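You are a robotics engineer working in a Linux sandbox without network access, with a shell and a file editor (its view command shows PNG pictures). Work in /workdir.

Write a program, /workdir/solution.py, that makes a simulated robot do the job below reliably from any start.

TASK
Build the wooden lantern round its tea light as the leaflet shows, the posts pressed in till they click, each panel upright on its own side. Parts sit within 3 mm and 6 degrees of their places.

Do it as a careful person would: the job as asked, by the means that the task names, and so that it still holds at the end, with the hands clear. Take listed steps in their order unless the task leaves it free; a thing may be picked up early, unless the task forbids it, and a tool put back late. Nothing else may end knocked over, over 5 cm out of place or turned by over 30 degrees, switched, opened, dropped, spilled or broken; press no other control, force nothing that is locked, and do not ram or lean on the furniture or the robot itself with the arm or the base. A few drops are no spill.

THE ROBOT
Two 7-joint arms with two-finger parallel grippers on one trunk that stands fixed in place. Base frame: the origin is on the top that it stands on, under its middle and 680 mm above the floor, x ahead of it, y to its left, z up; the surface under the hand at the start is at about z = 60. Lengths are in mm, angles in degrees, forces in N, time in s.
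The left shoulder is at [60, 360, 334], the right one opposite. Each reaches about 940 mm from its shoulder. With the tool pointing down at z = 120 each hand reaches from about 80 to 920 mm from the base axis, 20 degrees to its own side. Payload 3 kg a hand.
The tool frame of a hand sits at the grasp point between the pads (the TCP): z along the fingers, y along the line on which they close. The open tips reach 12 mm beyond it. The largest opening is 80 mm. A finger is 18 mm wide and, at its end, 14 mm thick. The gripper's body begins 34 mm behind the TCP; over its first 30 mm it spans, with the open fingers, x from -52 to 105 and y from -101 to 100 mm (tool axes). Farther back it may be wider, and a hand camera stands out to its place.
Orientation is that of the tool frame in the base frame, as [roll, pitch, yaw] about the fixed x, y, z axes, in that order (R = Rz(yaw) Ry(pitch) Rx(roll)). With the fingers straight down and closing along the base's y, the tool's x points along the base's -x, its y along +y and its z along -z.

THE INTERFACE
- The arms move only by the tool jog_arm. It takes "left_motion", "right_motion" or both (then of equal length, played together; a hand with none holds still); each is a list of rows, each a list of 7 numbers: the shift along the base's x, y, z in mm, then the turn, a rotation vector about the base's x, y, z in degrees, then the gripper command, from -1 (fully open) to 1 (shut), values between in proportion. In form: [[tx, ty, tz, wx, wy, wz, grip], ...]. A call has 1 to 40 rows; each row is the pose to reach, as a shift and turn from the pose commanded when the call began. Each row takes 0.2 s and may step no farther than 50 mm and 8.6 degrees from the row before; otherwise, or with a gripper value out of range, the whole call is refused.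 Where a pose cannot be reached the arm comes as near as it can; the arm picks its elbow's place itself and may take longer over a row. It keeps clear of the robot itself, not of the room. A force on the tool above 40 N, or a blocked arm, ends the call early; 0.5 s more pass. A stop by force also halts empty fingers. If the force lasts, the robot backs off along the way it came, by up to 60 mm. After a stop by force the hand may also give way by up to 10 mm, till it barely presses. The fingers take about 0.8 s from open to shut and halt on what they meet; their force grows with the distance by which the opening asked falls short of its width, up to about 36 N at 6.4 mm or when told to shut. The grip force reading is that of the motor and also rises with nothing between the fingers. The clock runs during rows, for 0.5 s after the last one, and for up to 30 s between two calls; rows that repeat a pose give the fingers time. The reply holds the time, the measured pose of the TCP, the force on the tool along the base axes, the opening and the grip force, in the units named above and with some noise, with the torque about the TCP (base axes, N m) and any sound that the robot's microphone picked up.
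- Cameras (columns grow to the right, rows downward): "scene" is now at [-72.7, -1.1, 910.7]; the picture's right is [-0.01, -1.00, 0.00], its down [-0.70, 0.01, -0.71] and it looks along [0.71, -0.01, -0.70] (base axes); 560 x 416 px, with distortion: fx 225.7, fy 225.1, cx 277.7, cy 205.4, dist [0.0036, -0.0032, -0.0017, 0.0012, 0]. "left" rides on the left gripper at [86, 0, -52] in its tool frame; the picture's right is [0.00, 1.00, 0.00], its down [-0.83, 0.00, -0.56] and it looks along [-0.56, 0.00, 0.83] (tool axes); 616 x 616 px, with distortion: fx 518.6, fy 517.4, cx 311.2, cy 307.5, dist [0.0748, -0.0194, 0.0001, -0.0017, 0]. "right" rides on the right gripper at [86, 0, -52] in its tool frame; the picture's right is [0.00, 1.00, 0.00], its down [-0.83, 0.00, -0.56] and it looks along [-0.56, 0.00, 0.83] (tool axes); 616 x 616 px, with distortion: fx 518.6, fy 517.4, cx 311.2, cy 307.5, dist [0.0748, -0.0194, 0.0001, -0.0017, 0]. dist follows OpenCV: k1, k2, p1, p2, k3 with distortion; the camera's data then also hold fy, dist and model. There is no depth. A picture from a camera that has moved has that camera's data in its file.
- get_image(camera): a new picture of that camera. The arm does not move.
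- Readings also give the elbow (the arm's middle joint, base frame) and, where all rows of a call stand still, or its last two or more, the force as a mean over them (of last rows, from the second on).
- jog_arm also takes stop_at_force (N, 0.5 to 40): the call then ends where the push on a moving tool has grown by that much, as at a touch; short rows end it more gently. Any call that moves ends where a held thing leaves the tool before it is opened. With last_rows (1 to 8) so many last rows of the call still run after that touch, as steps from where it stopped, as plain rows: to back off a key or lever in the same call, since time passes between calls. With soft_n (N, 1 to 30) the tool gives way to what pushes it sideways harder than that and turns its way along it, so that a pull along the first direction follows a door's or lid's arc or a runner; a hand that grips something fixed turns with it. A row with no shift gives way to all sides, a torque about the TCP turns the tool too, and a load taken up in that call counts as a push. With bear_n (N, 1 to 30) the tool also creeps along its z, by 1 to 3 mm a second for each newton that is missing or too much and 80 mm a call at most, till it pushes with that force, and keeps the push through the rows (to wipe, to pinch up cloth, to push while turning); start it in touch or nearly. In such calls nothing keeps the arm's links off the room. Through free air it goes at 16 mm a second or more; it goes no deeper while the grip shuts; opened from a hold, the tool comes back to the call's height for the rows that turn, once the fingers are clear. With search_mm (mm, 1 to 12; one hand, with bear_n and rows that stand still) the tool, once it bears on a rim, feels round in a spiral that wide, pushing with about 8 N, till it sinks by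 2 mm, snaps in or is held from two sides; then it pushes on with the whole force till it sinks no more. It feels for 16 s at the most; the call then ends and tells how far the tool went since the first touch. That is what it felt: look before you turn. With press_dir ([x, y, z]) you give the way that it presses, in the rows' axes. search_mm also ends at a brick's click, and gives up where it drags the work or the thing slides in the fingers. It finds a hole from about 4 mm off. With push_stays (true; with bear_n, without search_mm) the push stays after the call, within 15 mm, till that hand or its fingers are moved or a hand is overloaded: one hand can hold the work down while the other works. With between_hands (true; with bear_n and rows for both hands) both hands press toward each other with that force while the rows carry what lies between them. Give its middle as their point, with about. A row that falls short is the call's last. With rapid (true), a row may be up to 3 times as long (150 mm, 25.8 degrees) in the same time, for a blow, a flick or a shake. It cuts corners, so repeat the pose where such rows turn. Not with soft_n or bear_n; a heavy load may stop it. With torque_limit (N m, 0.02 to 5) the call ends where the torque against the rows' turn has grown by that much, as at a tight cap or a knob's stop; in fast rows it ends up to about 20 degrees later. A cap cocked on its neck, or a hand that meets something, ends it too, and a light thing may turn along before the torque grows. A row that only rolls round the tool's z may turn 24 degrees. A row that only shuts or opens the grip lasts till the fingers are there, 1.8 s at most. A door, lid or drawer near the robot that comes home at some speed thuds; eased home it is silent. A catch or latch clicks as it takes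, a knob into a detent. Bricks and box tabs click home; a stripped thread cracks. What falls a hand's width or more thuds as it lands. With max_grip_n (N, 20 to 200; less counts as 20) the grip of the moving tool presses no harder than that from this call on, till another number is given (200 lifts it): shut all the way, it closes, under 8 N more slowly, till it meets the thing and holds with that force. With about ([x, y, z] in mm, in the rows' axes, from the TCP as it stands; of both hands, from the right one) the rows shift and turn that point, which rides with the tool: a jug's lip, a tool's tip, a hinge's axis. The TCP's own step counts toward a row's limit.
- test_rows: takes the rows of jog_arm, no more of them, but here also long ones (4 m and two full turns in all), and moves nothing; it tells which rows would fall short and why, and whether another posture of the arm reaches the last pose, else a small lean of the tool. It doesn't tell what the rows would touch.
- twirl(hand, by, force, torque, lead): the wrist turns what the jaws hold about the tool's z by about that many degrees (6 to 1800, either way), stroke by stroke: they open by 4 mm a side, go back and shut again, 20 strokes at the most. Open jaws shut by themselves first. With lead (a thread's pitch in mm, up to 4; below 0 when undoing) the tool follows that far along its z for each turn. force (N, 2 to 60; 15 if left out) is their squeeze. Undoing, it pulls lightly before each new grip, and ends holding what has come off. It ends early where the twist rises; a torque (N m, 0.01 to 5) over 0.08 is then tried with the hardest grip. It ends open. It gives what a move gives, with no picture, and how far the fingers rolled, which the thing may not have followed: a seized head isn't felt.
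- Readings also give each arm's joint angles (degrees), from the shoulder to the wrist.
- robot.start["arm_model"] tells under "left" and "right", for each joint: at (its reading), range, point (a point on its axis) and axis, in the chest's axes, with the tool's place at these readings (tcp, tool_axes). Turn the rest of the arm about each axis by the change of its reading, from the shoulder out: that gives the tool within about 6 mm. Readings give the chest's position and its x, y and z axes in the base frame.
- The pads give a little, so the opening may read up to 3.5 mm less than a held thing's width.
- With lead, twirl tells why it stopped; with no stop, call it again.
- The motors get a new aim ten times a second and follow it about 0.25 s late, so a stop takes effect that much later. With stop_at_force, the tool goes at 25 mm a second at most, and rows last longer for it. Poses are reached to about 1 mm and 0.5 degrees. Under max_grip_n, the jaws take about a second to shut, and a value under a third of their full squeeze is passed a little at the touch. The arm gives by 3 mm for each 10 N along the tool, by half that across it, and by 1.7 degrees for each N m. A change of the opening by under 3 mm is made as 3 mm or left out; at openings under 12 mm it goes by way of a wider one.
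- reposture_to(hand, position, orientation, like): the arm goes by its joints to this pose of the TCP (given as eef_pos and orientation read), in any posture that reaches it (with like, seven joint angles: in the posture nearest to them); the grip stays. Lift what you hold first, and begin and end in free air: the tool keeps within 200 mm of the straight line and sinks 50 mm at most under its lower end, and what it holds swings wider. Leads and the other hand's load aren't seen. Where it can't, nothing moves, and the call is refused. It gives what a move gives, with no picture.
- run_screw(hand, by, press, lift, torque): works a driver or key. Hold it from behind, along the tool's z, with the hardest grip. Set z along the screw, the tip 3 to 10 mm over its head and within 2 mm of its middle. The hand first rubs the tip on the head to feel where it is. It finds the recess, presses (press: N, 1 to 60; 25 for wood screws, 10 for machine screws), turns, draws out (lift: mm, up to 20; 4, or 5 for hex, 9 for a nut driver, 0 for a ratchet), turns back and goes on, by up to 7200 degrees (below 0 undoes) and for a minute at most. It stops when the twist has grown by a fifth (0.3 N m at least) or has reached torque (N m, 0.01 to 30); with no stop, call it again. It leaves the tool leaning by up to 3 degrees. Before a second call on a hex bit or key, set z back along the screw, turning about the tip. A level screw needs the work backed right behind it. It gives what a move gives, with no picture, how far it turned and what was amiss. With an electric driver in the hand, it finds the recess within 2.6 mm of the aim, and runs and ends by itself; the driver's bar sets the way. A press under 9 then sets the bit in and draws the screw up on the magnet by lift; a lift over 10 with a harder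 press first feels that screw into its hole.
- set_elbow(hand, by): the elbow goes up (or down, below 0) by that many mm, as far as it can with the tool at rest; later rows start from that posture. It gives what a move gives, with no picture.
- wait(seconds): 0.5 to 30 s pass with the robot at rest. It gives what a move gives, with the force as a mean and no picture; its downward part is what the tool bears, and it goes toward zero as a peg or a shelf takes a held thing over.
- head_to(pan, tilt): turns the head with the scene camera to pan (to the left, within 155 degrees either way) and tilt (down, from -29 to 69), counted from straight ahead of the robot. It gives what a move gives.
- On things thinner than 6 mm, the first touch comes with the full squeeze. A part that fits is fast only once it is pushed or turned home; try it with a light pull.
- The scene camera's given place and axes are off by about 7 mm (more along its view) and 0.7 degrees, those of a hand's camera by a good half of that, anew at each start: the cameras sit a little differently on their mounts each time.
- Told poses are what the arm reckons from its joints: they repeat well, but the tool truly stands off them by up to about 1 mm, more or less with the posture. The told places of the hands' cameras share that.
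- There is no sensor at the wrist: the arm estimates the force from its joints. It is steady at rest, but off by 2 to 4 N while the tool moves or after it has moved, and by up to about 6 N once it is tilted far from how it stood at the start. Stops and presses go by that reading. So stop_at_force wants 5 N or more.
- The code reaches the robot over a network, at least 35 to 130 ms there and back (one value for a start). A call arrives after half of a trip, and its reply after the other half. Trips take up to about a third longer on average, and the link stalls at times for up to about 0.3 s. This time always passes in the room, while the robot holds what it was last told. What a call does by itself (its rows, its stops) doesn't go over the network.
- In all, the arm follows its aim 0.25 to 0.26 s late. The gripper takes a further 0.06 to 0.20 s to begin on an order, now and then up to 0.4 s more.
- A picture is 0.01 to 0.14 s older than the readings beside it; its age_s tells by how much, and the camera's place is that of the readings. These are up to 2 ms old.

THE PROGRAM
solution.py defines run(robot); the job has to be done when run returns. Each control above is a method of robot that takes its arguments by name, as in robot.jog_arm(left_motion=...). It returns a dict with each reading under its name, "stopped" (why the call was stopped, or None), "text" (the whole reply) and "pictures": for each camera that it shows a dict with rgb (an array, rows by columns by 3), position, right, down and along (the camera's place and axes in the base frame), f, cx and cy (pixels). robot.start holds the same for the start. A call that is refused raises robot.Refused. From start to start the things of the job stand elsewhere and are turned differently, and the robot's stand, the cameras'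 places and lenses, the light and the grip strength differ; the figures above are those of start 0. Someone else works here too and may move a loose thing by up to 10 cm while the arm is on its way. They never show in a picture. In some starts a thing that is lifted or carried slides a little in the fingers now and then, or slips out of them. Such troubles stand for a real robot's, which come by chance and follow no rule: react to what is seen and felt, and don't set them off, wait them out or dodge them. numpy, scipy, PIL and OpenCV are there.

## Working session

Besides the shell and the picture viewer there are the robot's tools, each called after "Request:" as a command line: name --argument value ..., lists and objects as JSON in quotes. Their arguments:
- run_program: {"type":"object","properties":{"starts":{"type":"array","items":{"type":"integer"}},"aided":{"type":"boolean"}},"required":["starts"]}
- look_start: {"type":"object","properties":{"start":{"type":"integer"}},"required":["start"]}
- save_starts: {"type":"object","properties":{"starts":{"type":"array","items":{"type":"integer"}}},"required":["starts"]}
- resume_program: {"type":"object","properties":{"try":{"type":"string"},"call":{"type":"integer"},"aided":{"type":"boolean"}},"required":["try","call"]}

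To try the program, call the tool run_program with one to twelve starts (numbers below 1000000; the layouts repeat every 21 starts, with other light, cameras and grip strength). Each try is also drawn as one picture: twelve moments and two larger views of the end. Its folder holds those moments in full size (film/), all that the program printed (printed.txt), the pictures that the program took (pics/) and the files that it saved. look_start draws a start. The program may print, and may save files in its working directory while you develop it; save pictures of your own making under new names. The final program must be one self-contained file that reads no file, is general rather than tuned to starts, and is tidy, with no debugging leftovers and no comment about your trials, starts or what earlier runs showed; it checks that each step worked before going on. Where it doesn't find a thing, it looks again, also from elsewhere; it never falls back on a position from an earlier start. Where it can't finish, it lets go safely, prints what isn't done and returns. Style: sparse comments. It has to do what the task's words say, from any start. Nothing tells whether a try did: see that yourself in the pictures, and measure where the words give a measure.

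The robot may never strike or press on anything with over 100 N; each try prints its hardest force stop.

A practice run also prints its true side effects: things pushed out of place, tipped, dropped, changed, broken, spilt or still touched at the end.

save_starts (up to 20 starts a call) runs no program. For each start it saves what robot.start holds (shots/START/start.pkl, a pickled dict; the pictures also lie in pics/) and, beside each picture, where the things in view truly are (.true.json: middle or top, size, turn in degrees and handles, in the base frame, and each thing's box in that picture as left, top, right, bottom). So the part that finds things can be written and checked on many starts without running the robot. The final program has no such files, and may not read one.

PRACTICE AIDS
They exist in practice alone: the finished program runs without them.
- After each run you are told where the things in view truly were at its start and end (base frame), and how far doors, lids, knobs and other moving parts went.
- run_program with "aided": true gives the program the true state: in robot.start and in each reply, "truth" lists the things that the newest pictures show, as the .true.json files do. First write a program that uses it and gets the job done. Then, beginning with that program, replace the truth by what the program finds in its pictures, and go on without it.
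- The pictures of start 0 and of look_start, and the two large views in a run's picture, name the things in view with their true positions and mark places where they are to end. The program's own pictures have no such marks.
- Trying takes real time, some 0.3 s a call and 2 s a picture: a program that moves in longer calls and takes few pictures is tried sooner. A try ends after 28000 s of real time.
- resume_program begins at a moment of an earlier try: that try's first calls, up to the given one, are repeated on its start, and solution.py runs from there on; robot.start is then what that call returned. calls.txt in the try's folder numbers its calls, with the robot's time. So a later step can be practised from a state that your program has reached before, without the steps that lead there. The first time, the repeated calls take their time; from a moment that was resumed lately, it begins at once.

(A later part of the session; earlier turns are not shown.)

View /workdir/v/a.png

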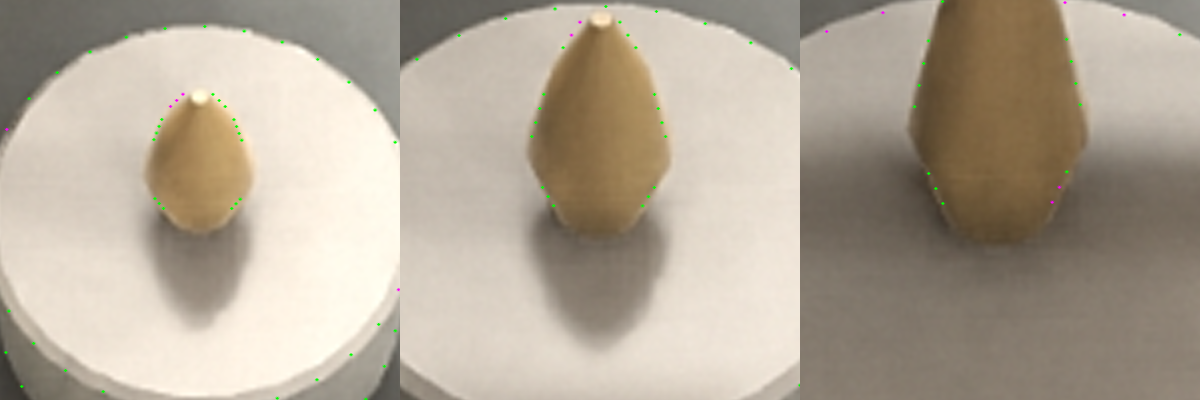

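```bash
cd /workdir && wc -l src/*.py && cat build.sh && cat src/a_head.py src/b_shapes.py
```

```text
    77 src/a_head.py
   268 src/b_shapes.py
   407 src/c_vision.py
    98 src/d_arm.py
   136 src/e_world.py
   288 src/f_motion.py
   316 src/g_job.py
   396 src/h_job.py
    76 src/z_dev.py
  2062 total
#!/bin/bash
cd /workdir
if [ "$1" = final ]; then cat src/[a-y]_*.py > solution.py; else cat src/[a-z]_*.py > solution.py; fi
python -m py_compile solution.py && wc -l solution.py
"""Builds the wooden lantern: tea light, four posts, four panels, roof."""
import collections
import functools
import itertools

import cv2
import numpy as np
from scipy.ndimage import gaussian_filter, gaussian_filter1d, map_coordinates, maximum_filter
from scipy.sparse.csgraph import dijkstra
from scipy.spatial import Delaunay, cKDTree
from scipy.spatial.distance import cdist
from scipy.spatial.transform import Rotation

X, Y, Z = np.eye(3)
HANDS = ("left", "right")
CAMERA = np.array([[0, -0.8266, -0.5628, 86], [1, 0, 0, 0], [0, -0.5628, 0.8266, -52], [0, 0, 0, 1]])
DOWN = np.diag([-1.0, 1.0, -1.0])


class Trouble(Exception):
    """A step went wrong in a way that another attempt may mend."""


class Impossible(Trouble):
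    """No way was found to do a step as things stand."""


# ---------------------------------------------------------------- poses

def turn(vector):
    return Rotation.from_rotvec(np.asarray(vector, float), degrees=True).as_matrix()


def turn_of(matrix):
    return Rotation.from_matrix(matrix).as_rotvec(degrees=True)


def pose(at=(0, 0, 0), yaw=0.0, axes=None):
    T = np.eye(4)
    T[:3, :3] = turn(Z * yaw) if axes is None else axes
    T[:3, 3] = at
    return T


def shifted(T, by):
    T = T.copy()
    T[..., :3, 3] += by
    return T


def nudged(T, twist):
    return pose(T[:3, 3] + twist[:3], axes=turn(twist[3:]) @ T[:3, :3])


def offset(A, B):
    """The shift and turn that lead from pose A to pose B."""
    return np.r_[B[:3, 3] - A[:3, 3], turn_of(B[:3, :3] @ A[:3, :3].T)]


def apply(T, points):
    return np.asarray(points) @ T[:3, :3].T + T[:3, 3]


def yaw_of(T):
    return np.degrees(np.arctan2(T[1, 0], T[0, 0]))


def lean_of(T):
    return np.degrees(np.arccos(np.clip(T[2, 2], -1, 1)))


def wrap(angle, period=360.0):
    return (angle + period / 2) % period - period / 2


inv = np.linalg.inv
norm = np.linalg.norm


# ---------------------------------------------------------------- shapes of the things

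def rectangle(a, b=None, at=(0, 0)):
    b = a if b is None else b
    return np.array([[a, b], [-a, b], [-a, -b], [a, -b]], float) + at


def circle(radius, at=(0, 0), n=32):
    a = np.arange(n) * 2 * np.pi / n
    return radius * np.c_[np.cos(a), np.sin(a)] + at


def rounded(half, radius):
    arc = circle(radius, n=12)
    return np.vstack([np.roll(arc, -3 * k, 0)[:4] + c for k, c in enumerate(rectangle(half - radius))])


def outward(outline):
    step = np.roll(outline, -1, 0) - outline
    return np.c_[step[:, 1], -step[:, 0], np.zeros(len(step))] / norm(step, axis=1)[:, None]


def level(outline, z):
    return np.c_[outline, np.full(len(outline), float(z))]


def lattice(xs, ys, zs):
    return np.array(list(itertools.product(xs, ys, zs)), float)


class Shape:
    """Edge samples to fit, colour tests to search by, boxes that hide, and points to keep clear of."""

    def __init__(self, period, spacing=4.0, hides_itself=False):
        self.period, self.spacing, self.hides_itself = period, spacing, hides_itself
        self.edges = np.zeros((0, 13))  # point, direction, normals of the two faces, whether only seen as an outline
        self.boxes = np.zeros((0, 6))  # middle, half size
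        self.cloud = np.zeros((0, 3))
        self.painted = np.zeros((0, 3))  # points that show the part's own hue from every side
        self.tests = []

    @property
    def middle(self):
        return (self.cloud.min(0) + self.cloud.max(0)) / 2

    def edge(self, a, b, face, other, rim_only=False):
        a, b = np.asarray(a, float), np.asarray(b, float)
        length = norm(b - a)
        n = max(1, round(length / self.spacing))
        rows = [np.r_[a + (b - a) * (k + 1) / (n + 1), (b - a) / length, face, other, rim_only] for k in range(n)]
        self.edges = np.vstack([self.edges, rows])

    def ring(self, outline, z, face=Z):
        corners = level(outline, z)
        for a, b, side in zip(corners, np.roll(corners, -1, 0), outward(outline)):
            self.edge(a, b, side, face)

    def drawing(self, corners, face):
        for a, b in zip(corners, np.roll(corners, -1, 0)):
            self.edge(a, b, face, face)

    def hole(self, outline, z):
        self.drawing(level(outline, z), Z)

    def prism(self, outline, low, high, smooth=False):
        self.ring(outline, high)
        self.ring(outline, low, -Z)
        sides = outward(outline)
        for p, side, before in zip(outline, sides, np.roll(sides, 1, 0)):
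            self.edge([*p, low], [*p, high], side, before, smooth)

    def lathe(self, profile):
        ring = circle(1, n=12)
        for (r0, z0), (r1, z1) in zip(profile, profile[1:]):
            sides = outward(ring) * (z1 - z0) + Z * (r0 - r1)
            for p, side, before in zip(ring, sides, np.roll(sides, 1, 0)):
                self.edge([*p * r0, z0], [*p * r1, z1], side, before, True)

    def box(self, a, b, low, high, at=(0, 0), solid=True):
        row = np.array([*at, (low + high) / 2, a, b, (high - low) / 2])
        self.boxes = np.vstack([self.boxes, row])
        if solid:
            grid = lattice(*(np.linspace(-1, 1, 2 + int(half / 4)) for half in row[3:]))
            self.cloud = np.vstack([self.cloud, row[:3] + grid[np.abs(grid).max(1) == 1] * row[3:]])

    def drum(self, radius, low, high):
        self.box(0.68 * radius, 0.68 * radius, low, high, solid=False)
        self.cloud = np.vstack([self.cloud] + [level(circle(radius, n=12), z) for z in (low, high)])

    def test(self, channel, inside, outside, low, high, floor=0.4):
        """The channel's mean at `inside`, less that at `outside`, should rise from `low` to `high`."""
        self.tests.append((channel, inside, outside, low, high, floor))

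    def joined(self, other, T, rigidly):
        both, R = Shape(360, hides_itself=True), T[:3, :3]
        turned = (other.edges[:, 3:12].reshape(-1, 3) @ R.T).reshape(-1, 9)
        edges = np.c_[apply(T, other.edges[:, :3]), turned, other.edges[:, 12]]
        both.edges = np.vstack([self.edges, edges]) if rigidly else self.edges
        both.boxes = np.vstack([self.boxes, np.c_[apply(T, other.boxes[:, :3]), other.boxes[:, 3:] @ np.abs(R.T)]])
        both.cloud = np.vstack([self.cloud, apply(T, other.cloud)])
        return both


PITCH, BASE_TOP, RECESS_FLOOR = 42.0, 12.0, 8.0
TENON, POST_BODY_TOP, POST_LENGTH, PANEL_HEIGHT = 8.0, 98.0, 106.0, 89.0
CORNERS = rectangle(PITCH)
NOWHERE = np.zeros((0, 3))
PANELS = ("fir", "house", "star", "heart")


def base_shape():
    s = Shape(90)
    s.ring(rounded(57.9, 5), BASE_TOP - 0.8)
    for c in CORNERS:
        s.hole(rectangle(5.9, at=c), BASE_TOP)
    s.hole(circle(20.5), BASE_TOP)
    s.box(57, 57, 0, BASE_TOP - 1)
    s.cloud *= [58 / 57, 58 / 57, BASE_TOP / (BASE_TOP - 1)]
    plate = level(circle(44, n=8), BASE_TOP)[::2]
    s.test("warm", plate, level(circle(75, n=4), 0), 0.0, 0.12)
    s.test("bright", level(circle(4, n=4), BASE_TOP), plate, -0.5, -0.2)
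    s.test("bright", plate, level(CORNERS, BASE_TOP), 0.05, 0.3)
    return s


def roof_shape():
    s = Shape(90)
    s.ring(rounded(57.9, 5), 6)
    for c in CORNERS:
        s.hole(circle(4.6, c, 8), 6.6)
    s.prism(circle(12, n=16), 17.6, 30, True)
    s.box(57, 57, 0, 6)
    s.drum(12, 17.6, 34)
    plate = level(circle(46, n=4), 6)
    s.test("warm", plate, level(circle(75, n=4), 0), 0.0, 0.12)
    s.test("bright", plate, level(circle(4, n=4), 27), 0.15, 0.45, 0.2)
    s.test("bright", plate, level(CORNERS, 6), 0.0, 0.2)
    return s


def light_shape():
    s = Shape(0, hides_itself=True)
    s.prism(circle(19), 0, 16.2, True)
    s.drum(19, 0, 17)
    s.spacing = 2.0
    s.lathe([(3, 18), (4.6, 23), (3.2, 30), (0.8, 36)])
    s.drum(4, 20, 26)
    s.box(0.5, 0.5, 17, 36)
    top = level(circle(14, n=8), 17)
    s.test("bright", top, level(circle(28, n=8), 0), -0.15, 0.05)
    s.test("warm", np.array([[0, 0, 26.0]]), top, 0.0, 0.15)
    s.test("vivid", NOWHERE, top, -0.3, -0.15)
    return s


def post_shape():
    s = Shape(90, 6.0, True)
    for c in rectangle(5.7):
        s.prism(rectangle(3.3, at=c), TENON, POST_BODY_TOP - 0.7)
        s.box(3.3, 3.3, TENON, POST_BODY_TOP - 0.7, c, solid=False)
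    s.box(5, 5, 0, POST_BODY_TOP, solid=False)
    s.box(2, 2, POST_BODY_TOP, POST_LENGTH - 1)
    s.spacing = 2.5
    s.prism(rectangle(4.9), 0.6, TENON)
    s.prism(circle(3, n=10), POST_BODY_TOP, POST_LENGTH - 0.8, True)
    body = lattice((-9, 0, 9), (-9, 0, 9), np.linspace(TENON, POST_BODY_TOP, 12))
    s.cloud = np.vstack([s.cloud, body[body[:, :2].any(1)], level(rectangle(5), 0)])
    s.painted = np.vstack([lattice((-6, 6), (-6, 6), np.linspace(11, 95, 9)), Z * 3, Z * 103])
    s.test("post", lattice((-5, 5), (-5, 5), (45, 70, 93)), NOWHERE, 0.1, 0.5, 0.1)
    return s


MOTIFS = {  # the right half of each, from the top down
    "fir": [(0, 75), (11.5, 55), (7, 55), (14.5, 44), (8, 44), (18.5, 32), (3.5, 32), (3.5, 22)],
    "house": [(0, 75), (19, 56), (17, 56), (17, 28), (5, 28), (5, 46)],
    "star": [(0, 71), (6, 54.5), (22, 54.5), (10, 44.5), (13.5, 29), (0, 38)],
    "heart": [(0, 55), (4, 62), (11, 65), (18, 62.5), (22, 55), (19, 46), (0, 28)],
}


def panel_shape(name):
    s = Shape(180)
    s.prism(rectangle(36.5, 2), 0, PANEL_HEIGHT)
    s.box(36.5, 2, 0, PANEL_HEIGHT)
    half = np.array(MOTIFS[name], float)
    outline = np.vstack([half, (half * [-1, 1])[half[:, 0] > 0][::-1]])
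    for side in (-1, 1):
        s.drawing(np.insert(outline, 1, 2.6 * side, 1), side * Y)
    s.spacing = 1.0
    for x, z in itertools.product((-1, 1), (-1, 1)):
        corner = np.array([36.5 * x, 0, (z > 0) * PANEL_HEIGHT])
        s.edge(corner - 2 * Y, corner + 2 * Y, x * X, z * Z)
    rim = lattice(np.linspace(-33, 33, 7), [0], np.linspace(3.5, PANEL_HEIGHT - 3.5, 9))
    s.painted = rim[(np.abs(rim[:, 0]) > 30) | (np.abs(rim[:, 2] - PANEL_HEIGHT / 2) > 38)]
    s.test(name, lattice((-31, -25, 25, 31), [0], (33, 57, 84)), NOWHERE, 0.1, 0.8, 0.0)
    return s


def panel_holder_shape():
    s = Shape(180, 8.0, True)
    for y in (-16.65, 16.65):
        s.prism(rectangle(100, 13.35, (0, y)), 0, 22)
        s.box(100, 13.35, 0, 22, (0, y))
    s.test("warm", lattice(range(-90, 91, 30), (-18, 18), [22]), lattice((-114, 114), (-18, 18), [0]), 0.1, 0.35, 0.2)
    return s


def post_holder_shape():
    s = Shape(90, 6.0)
    s.prism(rectangle(55), 0, 21)
    for c in rectangle(30):
        s.hole(circle(13.5, c, 12), 21)
    s.box(55, 55, 0, 21)
    wood = level(np.vstack([circle(45, n=4), [0, 0]]), 21)
    s.test("warm", wood, level(circle(75, n=4), 0), 0.2, 0.4, 0.2)
    s.test("bright", wood, level(rectangle(30), 21), 0.1, 0.4, 0.2)
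    return s


def leaflet_shape():
    s = Shape(360, 20.0)
    corners = np.array([[-211, -96.5, 4], [211, -96.5, 4], [211, 57, 264], [-211, 57, 264]])
    s.drawing(corners, np.array([0, -0.87, 0.5]))
    for side in corners[[0, 3]], corners[[1, 2]]:
        line = np.linspace(*side, 8)[1:-1]
        s.test("bright", line * [0.97, 1, 1], line * [1.06, 1, 1], 0.0, 0.2, 0.7)
    for f in np.arange(6) / 6:
        s.box(205, 85 - 96 * (f + 1 / 6) + 14, 266 * f, 266 * (f + 1 / 6), (0, 56 * (f + 1 / 6) + 4), solid=False)
    grid = lattice(np.linspace(-1, 1, 19), np.linspace(-1, 1, 7), np.linspace(0, 1, 13))
    x, y, f = grid[np.abs(grid[:, :2]).max(1) == 1].T
    s.cloud = np.c_[212 * x, 56 * f + y * (98 - 96 * f), 268 * f]
    return s


def fingers_shape(opening):
    s = Shape(360, 1.3)
    for side in (-1, 1):
        y = side * (opening / 2 + np.array([2, 9, 9.3, 14.2, 7.5, 14]))
        s.edge([9, y[0], 9.8], [9, y[1], 9.8], X, X)
        s.edge([9, y[2], -7], [9, y[2], 8.8], X, X)
        s.edge([9, y[3], -7], [9, y[3], 8.8], X, X)
        s.box(9.5, 7.5, -10, 11.5, (0, y[4]))
        s.box(10.5, 13.5, -34, -10, (0, y[5]))
    return s


def boxes_between(*corners):
    low, high = np.array(corners[::2], float), np.array(corners[1::2], float)
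    return np.c_[(low + high) / 2, (high - low) / 2]


@functools.cache
def hand_shape(opening):
    """The gripper's body, in the first two boxes, and its fingers."""
    s, inner = Shape(360), opening / 2
    for x, y, z, a, b, c in boxes_between(
            (-33, -102, -115), (33, 102, -34), (-53, -28, -115), (106, 28, -34),
            (-9.5, inner, -10), (9.5, inner + 15, 11.5), (-9.5, -inner - 15, -10), (9.5, -inner, 11.5),
            (-11, inner + 1, -34), (11, inner + 27, -10), (-11, -inner - 27, -34), (11, -inner - 1, -10)):
        s.box(a, b, z - c, z + c, (x, y))
    return s


SHAPES = {"base": base_shape(), "roof": roof_shape(), "tea light": light_shape(), "post": post_shape(),
          "panel holder": panel_holder_shape(), "post holder": post_holder_shape(), "leaflet": leaflet_shape(),
          **{name: panel_shape(name) for name in PANELS}}
```

```bash
cd /workdir && cat src/c_vision.py
```

```text
# ---------------------------------------------------------------- pictures

class Thing:
    def __init__(self, kind, T, shape=None):
        self.kind, self.T, self.shape = kind, T, shape or SHAPES[kind]
        self.lost = self.fallen = self.clicked = False
        self.origin, self.views = T, []  # where it was taken from; the pictures that it was found in after a fall

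    @property
    def at(self):
        return self.T[:3, 3]

    @property
    def middle(self):
        return apply(self.T, self.shape.middle)

    def holds(self, points, grow):
        local = apply(inv(self.T), points)[:, None]
        return (np.abs(local - self.shape.boxes[:, :3]) < self.shape.boxes[:, 3:] + grow).all(2).any(1)


HUES = {  # middle, tolerance, least saturation
    "post": (-29, 13, 0.1), "fir": (-126, 20, 0.14), "house": (131, 22, 0.14), "star": (-78, 8, 0.35),
    "heart": (-3, 10, 0.28),
}


def ramp(value, low, high):
    return np.clip((value - low) / (high - low), 0, 1)


class View:
    """One picture of a hand's camera; `mount` is the shared estimate of how that camera sits off its told place."""

    def __init__(self, picture, tool, opening, mount):
        self.image = picture["rgb"].astype(np.float32)
        self.focal = np.array([picture["f"], picture.get("fy", picture["f"])])
        self.middle = np.array([picture["cx"], picture["cy"]])
        self.lens = np.asarray(picture.get("dist", np.zeros(5)), float)
        self.tool, self.mount, self.slack = tool, mount, np.zeros(6)
        self.fingers = Thing("fingers", tool, fingers_shape(opening))
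        self.place()

    def place(self):
        self.fingers.T = nudged(self.tool, self.slack)
        self.T = self.fingers.T @ CAMERA @ nudged(np.eye(4), self.mount)
        self.free = self.uncovered([(self.fingers.T, box) for box in self.fingers.shape.boxes])

    def uncovered(self, boxes):
        mask = np.ones(self.image.shape[:2], np.float32)
        for T, box in boxes:
            corners = apply(T, box[:3] + lattice(*[(-1, 1)] * 3) * (box[3:] + 0.8))
            if self.rays(corners)[2].min() > 10:
                cv2.fillConvexPoly(mask, cv2.convexHull(self.project(corners)[0].astype(np.int32)), 0)
        return mask

    def clear_of(self, things):
        """Where the picture shows neither the fingers nor the tall parts of these things."""
        return self.free * self.uncovered([(thing.T, box) for thing in things for box in thing.shape.boxes if box[5] > 15])

    def rays(self, points):
        T = self.T.astype(points.dtype)
        c = (points - T[:3, 3]) @ T[:3, :3]
        depth = np.maximum(c[..., 2], 1)
        return np.clip(c[..., 0] / depth, -1.6, 1.6), np.clip(c[..., 1] / depth, -1.6, 1.6), depth

    def project(self, points):
        x, y, depth = self.rays(points)
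        (k1, k2, p1, p2, k3), (fx, fy), (cx, cy) = self.lens.tolist(), self.focal.tolist(), self.middle.tolist()
        r2 = x * x + y * y
        radial = 1 + r2 * (k1 + r2 * (k2 + r2 * k3))
        u = (x * radial + 2 * p1 * x * y + p2 * (r2 + 2 * x * x)) * fx + cx
        v = (y * radial + 2 * p2 * x * y + p1 * (r2 + 2 * y * y)) * fy + cy
        height, width = self.image.shape[:2]
        return np.stack([u, v], -1), (depth > 20) & (u > 4) & (v > 4) & (u < width - 5) & (v < height - 5)

    def channels(self):
        """Colour measures, and under "grain" the local edge direction as a doubled angle."""
        soft = cv2.GaussianBlur(self.image, (0, 0), 1.0)
        r, g, b = np.log(soft + 8).transpose(2, 0, 1)
        tint, grey = np.dstack([r - g, b - g]), soft.mean(2)
        some = np.vstack([tint[::6, ::6].reshape(-1, 2), np.zeros((50, 2), np.float32)])
        red, blue = (tint - np.median(some[norm(some, axis=1) < 0.2], 0)).transpose(2, 0, 1)
        hue, saturation = np.degrees(np.arctan2(blue, red)), np.hypot(red, blue)
        dx, dy = (cv2.Sobel(soft, cv2.CV_32F, k, 1 - k) / (8 * grey[..., None] + 200) for k in (1, 0))
        grain = cv2.GaussianBlur(np.dstack([(dx * dx - dy * dy).sum(2), 2 * (dx * dy).sum(2)]), (0, 0), 1.6)
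        return {"grain": grain / (norm(grain, axis=2, keepdims=True) + 0.02 ** 2),
                "bright": np.log(grey + 8), "warm": np.clip(r - b, -0.2, 0.8), "vivid": saturation,
                **{kind: ramp(np.abs(hue - middle), width + 8, width) * ramp(saturation, 0.6 * least, 1.3 * least)
                   for kind, (middle, width, least) in HUES.items()}}

    def along(self, grain, x, y, ways):
        """How well the grain seen along the rays (x, y) suits edges that run these ways."""
        a, b, c = np.moveaxis((ways @ self.T[:3, :3]).astype(np.float32), -1, 0)
        u, v = a - c * x, b - c * y
        return np.maximum((grain[..., 0] * (v * v - u * u) - grain[..., 1] * 2 * u * v) / (u * u + v * v + 1e-6), 0) ** 2

    def response(self, points, ways):
        points = points.astype(np.float32)
        grain = cv2.remap(self.channels["grain"], self.project(points)[0], None, cv2.INTER_LINEAR)
        return self.along(grain, *self.rays(points)[:2], ways)

    def hidden(self, points, things, grow):
        eye = self.T[:3, 3]
        blocked = np.zeros(len(points), bool)
        for thing in things:
            back = inv(thing.T)
            start = apply(back, points)[:, None]
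            ray = apply(back, eye) - start + 1e-9
            centre, half = thing.shape.boxes[:, :3], thing.shape.boxes[:, 3:] + grow
            a, b = (centre - half - start) / ray, (centre + half - start) / ray
            near, far = np.minimum(a, b).max(2), np.maximum(a, b).min(2)
            blocked |= ((near < far) & (far > 0) & (far < 1)).any(1)
        return blocked

    def visible_edges(self, thing, others):
        edges = thing.shape.edges
        ray = apply(inv(thing.T), self.T[:3, 3]) - edges[:, :3]
        one, two = (edges[:, 6:9] * ray).sum(1) > 0, (edges[:, 9:12] * ray).sum(1) > 0
        edges = edges[np.where(edges[:, 12] > 0, one != two, one | two) & self.project(apply(thing.T, edges[:, :3]))[1]]
        points = apply(thing.T, edges[:, :3])
        keep = ~self.hidden(points, [o for o in [*others, self.fingers] if o is not thing], 0.7)
        if thing.shape.hides_itself:
            keep &= ~self.hidden(points, [thing], -0.2)
        return edges[keep]


class Scan:
    """The contrast found along the normal of each edge sample of a thing that a view should show."""

    def __init__(self, view, thing, edges, reach):
        self.points = apply(thing.T, edges[:, :3])
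        pixels = view.project(self.points)[0]
        along = view.project(self.points + 0.1 * edges[:, 3:6] @ thing.T[:3, :3].T)[0] - pixels
        along /= norm(along, axis=1)[:, None] + 1e-9
        across = np.c_[-along[:, 1], along[:, 0]]
        self.rate = np.stack([((view.project(self.points + 0.1 * axis)[0] - pixels) * across).sum(1) * 10
                              for axis in np.eye(3)], 1)
        self.rows = twist_rows(self.rate, self.points - thing.at)
        self.steps = np.arange(-reach - 3, reach + 3.01, 0.5)
        grid = (pixels[:, None, None] + across[:, None, None] * self.steps[:, None, None]
                + along[:, None, None] * np.arange(-2, 3)[:, None]).astype(np.float32).reshape(len(pixels), -1, 2)
        strip = cv2.remap(view.image, grid, None, cv2.INTER_LINEAR, borderMode=cv2.BORDER_REPLICATE)
        strip = strip.reshape(len(pixels), -1, 5, 3).mean(2)
        self.slope = norm(gaussian_filter1d(strip, 1.3, axis=1, order=1, mode="nearest"), axis=2) * 2
        self.contrast = self.slope / (gaussian_filter1d(strip.mean(2), 4, axis=1, mode="nearest") + 25)
        left, mid, right = self.slope[:, :-2], self.slope[:, 1:-1], self.slope[:, 2:]
        self.peaks = ((mid > left) & (mid >= right)) * ramp(self.contrast[:, 1:-1], 0.02, 0.07)
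        self.places = self.steps[1:-1] + 0.25 * (left - right) / np.minimum(left - 2 * mid + right, -1e-6)

    def nearest(self, reach):
        """How far off the best edge near each sample lies, in pixels, and how much it counts."""
        near = np.exp(-0.5 * np.minimum((self.places / reach) ** 2, 50))
        best = np.arange(len(self.points)), (self.peaks * np.minimum(self.contrast[:, 1:-1], 0.4) * near).argmax(1)
        misses = np.where(self.peaks[best] > 0, self.places[best], 0)
        return misses, self.peaks[best] * np.clip(1 - (misses / (1.5 * reach)) ** 2, 0, 1) ** 2

    def agreement(self, twists, blur):
        """How many samples would lie on an edge after each of these small moves."""
        hits = np.minimum(gaussian_filter1d(self.peaks, 2 * blur, axis=1) * 5 * blur, 1)
        index = np.rint(2 * (twists @ self.rows.T - self.steps[1])).astype(int).clip(0, hits.shape[1] - 1)
        return hits[np.arange(len(hits)), index].sum(1)


def twist_rows(rate, arms):
    return np.c_[rate, np.radians(np.cross(arms, rate))]


def sightings(views, thing, others):
    pairs = [(view, view.visible_edges(thing, others)) for view in views]
    return [(view, edges) for view, edges in pairs if len(edges) > 5]


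def snap(views, thing, others, twists):
    """Moves the thing by whichever of the twists lays its edges best on those in the pictures."""
    votes = -1e-3 * norm(twists, axis=1)
    for view, edges in sightings(views, thing, others):
        edges = edges[::1 + len(edges) // 300]
        reach = min(np.abs(twists @ Scan(view, thing, edges, 1).rows.T).max(), 90)
        votes += Scan(view, thing, edges, np.ceil(reach)).agreement(twists, max(1.0, reach / 14))
    thing.T = nudged(thing.T, twists[votes.argmax()])


def flat_twists(shift, angle, n=15):
    steps = np.linspace(-shift, shift, n)
    grid = lattice(steps, steps, np.linspace(-angle, angle, 9 if angle else 1))
    return np.c_[grid[:, :2], np.zeros((len(grid), 3)), grid[:, 2]]


def free_twists(thing, shift, angle, n=2500):
    spin = np.random.default_rng(0).normal(size=(n, 6)) * np.linspace(0, 0.6, n)[:, None]
    return np.c_[shift * spin[:, :3] + np.cross(np.radians(angle * spin[:, 3:]), thing.at - thing.middle), angle * spin[:, 3:]]


def fit(views, thing, others, spread, axes=np.eye(3), reaches=(3, 2, 1.5, 1.2), anchor=None):
    """Lays the thing's edges on the pictures; `spread` is how far it may be from `anchor` in mm and degrees."""
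    anchor = thing.T if anchor is None else anchor
    frame = np.kron(np.eye(2), axes)
    prior = frame @ np.diag(1 / np.square(spread)) @ frame.T
    seen = sightings(views, thing, others)
    for reach in reaches:
        H, b = prior.copy(), prior @ offset(thing.T, anchor)
        for view, edges in seen:
            scan = Scan(view, thing, edges, np.ceil(2 * reach))
            misses, weights = scan.nearest(reach)
            H += scan.rows.T @ (scan.rows * weights[:, None])
            b += scan.rows.T @ (weights * misses)
        thing.T = nudged(thing.T, np.linalg.solve(H, b))


def match(views, thing, others):
    """The share of the thing's edge samples that lie on an edge, and how many should be in sight."""
    weights = [Scan(view, thing, edges, 3).nearest(1.5)[1] for view, edges in sightings(views, thing, others)]
    count = sum(map(len, weights))
    return sum(map(np.sum, weights)) / max(count, 1), count


def colour_match(views, thing, others):
    views = [view for view, _ in sightings(views, thing, others)]

    def mean(channel, points):
        points, values = apply(thing.T, points), []
        for view in views if len(points) else ():
            pixels, inside = view.project(points)
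            inside &= ~view.hidden(points, [o for o in [*others, view.fingers] if o is not thing], -1.0)
            u, v = np.rint(pixels[inside]).astype(int).T
            values += list(view.channels[channel][v, u])
        return np.mean(values) if values else np.nan if len(points) else 0.0

    factors = [floor + (1 - floor) * ramp(mean(channel, inside) - mean(channel, outside), low, high)
               for channel, inside, outside, low, high, floor in thing.shape.tests]
    return np.prod(np.nan_to_num(factors, nan=0.8))


def align_on_fingers(views):
    """A first guess at one camera's mount, from where it shows the fingers."""
    mount, steps = views[0].mount, np.linspace(-16, 16, 33)
    shifts = lattice(steps, steps, 1.4 * steps[::2])
    votes = -0.01 * np.square(shifts).sum(1)
    for view in views:
        edges, T = view.fingers.shape.edges, view.fingers.T
        points = apply(T, edges[:, :3]) + (shifts @ view.T[:3, :3].T)[:, None]
        votes += view.response(points, edges[:, 3:6] @ T[:3, :3].T).sum(1)
    results = []
    for _ in range(6):
        shift = shifts[votes.argmax()]
        votes[norm((shifts - shift) * [1, 1, 0.4], axis=1) < 2] = 0
        mount[:] = np.r_[-shift, 0, 0, 0]
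        calibrate(views, [])
        results.append((sum(match([view], view.fingers, [])[0] for view in views), tuple(mount)))
    mount[:] = max(results)[1]
    calibrate(views, [])


def calibrate(views, things):
    """Fits the cameras' mounts and the things on the table together; gives how far the table lies off."""
    for view in views:
        view.place()
    mounts = list({id(view.mount): view.mount for view in views}.values())
    blocks = np.arange(6 * (len(mounts) + len(views) + len(things))).reshape(-1, 6) + 1
    at = dict(zip(map(id, [*mounts, *views, *things]), blocks))
    seen = [(thing, *pair) for thing in things for pair in sightings(views, thing, things)]
    seen += [(view.fingers, *pair) for view in views for pair in sightings([view], view.fingers, [])]
    rise = 0.0
    for reach in (10, 10, 8, 6, 5, 4, 3, 2, 2, 1.5, 1.2, 1.2):
        H, b = np.zeros((blocks.size + 1,) * 2), np.zeros(blocks.size + 1)
        for thing, view, edges in seen:
            fingers = thing is view.fingers
            scan = Scan(view, thing, edges, np.ceil(2 * reach))
            misses, weights = scan.nearest(reach)
            R = view.T[:3, :3]
            index, J = at[id(view.mount)], -twist_rows(scan.rate @ R, (scan.points - view.T[:3, 3]) @ R)
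            if not fingers:
                index = np.r_[index, at[id(view)], at[id(thing)], 0]
                J = np.c_[J, -twist_rows(scan.rate, scan.points - view.tool[:3, 3]), scan.rows, scan.rate[:, 2]]
            H[np.ix_(index, index)] += J.T @ (J * weights[:, None])
            b[index] += J.T @ (weights * misses)
        priors = [(m, m, [4] * 3 + [0.4] * 3) for m in mounts] + [(v, v.slack, [0.25] * 3 + [0.03] * 3) for v in views]
        priors += [(t, np.zeros(6), [9, 9, 1e-3, 1e-3, 1e-3, 9]) for t in things]
        for owner, value, spread in priors:
            index = at[id(owner)]
            H[index, index] += 1 / np.square(spread)
            b[index] -= value / np.square(spread)
        H[0, 0] += 0.01
        step = np.linalg.solve(H, b)
        for owner, value, _ in priors[:len(mounts) + len(views)]:
            value += step[at[id(owner)]]
        for thing in things:
            thing.T = nudged(shifted(thing.T, Z * step[0]), step[at[id(thing)]])
        for view in views:
            view.place()
        rise += step[0]
    return rise


class Ground:
    """The pictures laid onto level planes over a piece of the table, to search for a shape at every place and turn."""

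    def __init__(self, views, low, high, cell=3.0, known=()):
        self.views, self.low, self.high, self.cell = views, np.array(low, float), np.array(high, float), cell
        self.masks = [view.clear_of(known) for view in views]

    def lay(self, z):
        if z not in self.laid:
            points = np.dstack([self.x, self.y, np.full_like(self.x, z)])
            self.laid[z] = []
            for view, mask in zip(self.views, self.masks):
                pixels, inside = view.project(points)
                if inside.any():
                    window = tuple(slice(k.min(), k.max() + 1) for k in np.nonzero(inside))
                    pixels = np.ascontiguousarray(pixels[window])
                    free = inside[window] * cv2.remap(mask, pixels, None, cv2.INTER_NEAREST)
                    self.laid[z].append((view, window, pixels, free, view.rays(points[window])))
        return self.laid[z]

    def layer(self, z, what):
        """At height z: a colour channel by its name, or the response to edges that run along a direction."""
        if (z, what) not in self.layers:
            total, count = np.zeros_like(self.x), np.full_like(self.x, 1e-3)
            for view, window, pixels, free, (x, y, _) in self.lay(z):
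                value = cv2.remap(view.channels[what if isinstance(what, str) else "grain"], pixels, None, cv2.INTER_LINEAR)
                if not isinstance(what, str):
                    value = view.along(value, x, y, np.array(what))
                total[window] += value * free
                count[window] += free
            self.layers[z, what] = total / (count if isinstance(what, str) else count + 0.15)
        return self.layers[z, what]

    def mean(self, points, whats):
        total = np.zeros(self.size, np.float32)
        for (x, y, z), what in zip(points, whats):
            i, j = round(x / self.cell) + self.pad, round(y / self.cell) + self.pad
            total += self.layer(3 * round(z / 3), what)[i:i + self.size[0], j:j + self.size[1]]
        return total / max(len(points), 1)

    def search(self, shape, rest, period, count=4):
        """The best scores and poses of a shape that lies as `rest` but for its place and its turn about z."""
        R = rest[:3, :3]
        marks = shape.edges[(np.maximum(shape.edges[:, 6:9] @ R[2], shape.edges[:, 9:12] @ R[2]) > 0.3)
                            & (shape.edges[:, 12] == 0)]
        marks = marks[::1 + len(marks) // 70]
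        radius = norm(apply(rest, marks[:, :3])[:, :2], axis=1).max()
        self.pad, self.laid, self.layers = int((radius + 60) / self.cell), {}, {}
        self.size = tuple(((self.high - self.low) / self.cell).astype(int))
        self.x, self.y = np.meshgrid(*((low + self.cell * np.arange(-self.pad, n + self.pad)).astype(np.float32)
                                       for low, n in zip(self.low, self.size)), indexing="ij")
        best, best_yaw = np.zeros(self.size, np.float32), np.zeros(self.size)
        for yaw in np.arange(0, period + 1e-3, min(10, np.degrees(1.4 * self.cell / radius))):
            T = pose(yaw=yaw) @ rest
            d = marks[:, 3:6] @ T[:3, :3].T
            d = d * np.where(d[:, 2] + 1e-3 * d[:, 1] < 0, -1, 1)[:, None]
            heading = np.round(np.arctan2(d[:, 1], d[:, 0]) * 8 / np.pi) * np.pi / 8
            flat = np.hypot(d[:, 0], d[:, 1])
            ways = np.c_[flat * np.cos(heading), flat * np.sin(heading), d[:, 2]].round(1)
            score = self.mean(apply(T, marks[:, :3]), map(tuple, ways))
            for channel, inside, outside, low, high, floor in shape.tests:
                names = itertools.repeat(channel)
                contrast = self.mean(apply(T, inside), names) - self.mean(apply(T, outside), names)
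                score *= floor + (1 - floor) * ramp(contrast, low, high)
            best_yaw[score > best] = yaw
            best = np.maximum(best, score)
        cells = np.argwhere((best == maximum_filter(best, 9)) & (best > 0.02))
        cells = sorted(map(tuple, cells), key=lambda c: -best[c])[:count]
        return [(best[c], pose([*(self.low + self.cell * np.array(c)), 0], best_yaw[c]) @ rest) for c in cells]


def hue_field(views, kind, others, low, high, cell=3.0):
    """For a grid of points: how surely all pictures show the part's hue there, known things aside."""
    grid = np.stack(np.meshgrid(*(np.arange(a, b, cell, dtype=np.float32) for a, b in zip(low, high)), indexing="ij"), -1)
    total = count = 0
    for view in views:
        pixels, inside = view.project(grid.reshape(len(grid), -1, 3))
        seen = inside * cv2.remap(view.clear_of(others), pixels, None, cv2.INTER_NEAREST)
        total, count = total + seen * cv2.remap(view.channels[kind], pixels, None, cv2.INTER_LINEAR), count + seen
    field, points = (total / np.maximum(count + 0.3, 2.5)).ravel() ** 2, grid.reshape(-1, 3)
    likely = np.nonzero(field > 0.1)[0]
    for other in others:
        near = likely[norm(points[likely] - other.middle, axis=1) < np.ptp(other.shape.cloud, axis=0).max()]
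        field[near[other.holds(points[near], 1.5)]] = 0
    return gaussian_filter(field.reshape(grid.shape[:3]), 0.7), points


def fill_hue(views, kind, others, low, high, cell=3.0, n=900):
    """The poses in which a part best fills the space that has its hue."""
    field, points = hue_field(views, kind, others, low, high, cell)
    rng, shape, weights = np.random.default_rng(0), SHAPES[kind], field.ravel().astype(float) ** 3 + 1e-12
    at = points[rng.choice(len(points), n, p=weights / weights.sum())].astype(float)
    axes, best = turn(rng.normal(size=(n, 3)) * 90), np.zeros(n)
    for k, spread in enumerate(np.geomspace(1, 0.04, 180)):
        new_at = at + rng.normal(size=(n, 3)) * 12 * spread
        new_axes = turn(rng.normal(size=(n, 3)) * 25 * spread) @ axes
        cells = ((shape.painted - shape.middle) @ new_axes.transpose(0, 2, 1) + new_at[:, None] - low) / cell
        score = map_coordinates(field, cells.transpose(2, 0, 1), order=1).mean(1)
        better = score > best
        at[better], axes[better], best[better] = new_at[better], new_axes[better], score[better]
        if k % 45 == 44:
            fitter = np.tile(np.argsort(-best)[:n // 2], 2)
            at, axes, best = at[fitter], axes[fitter], best[fitter]
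    poses, live = [], best > max(0.12, best.max() / 2)
    while live.any() and len(poses) < 3:
        k = np.argmax(best * live)
        poses.append(pose(at[k], axes=axes[k]) @ pose(-shape.middle))
        live &= (norm(at - at[k], axis=1) > 10) | (np.abs(axes[:, :, 2] @ axes[k, :, 2]) < 0.97)
    return poses
```

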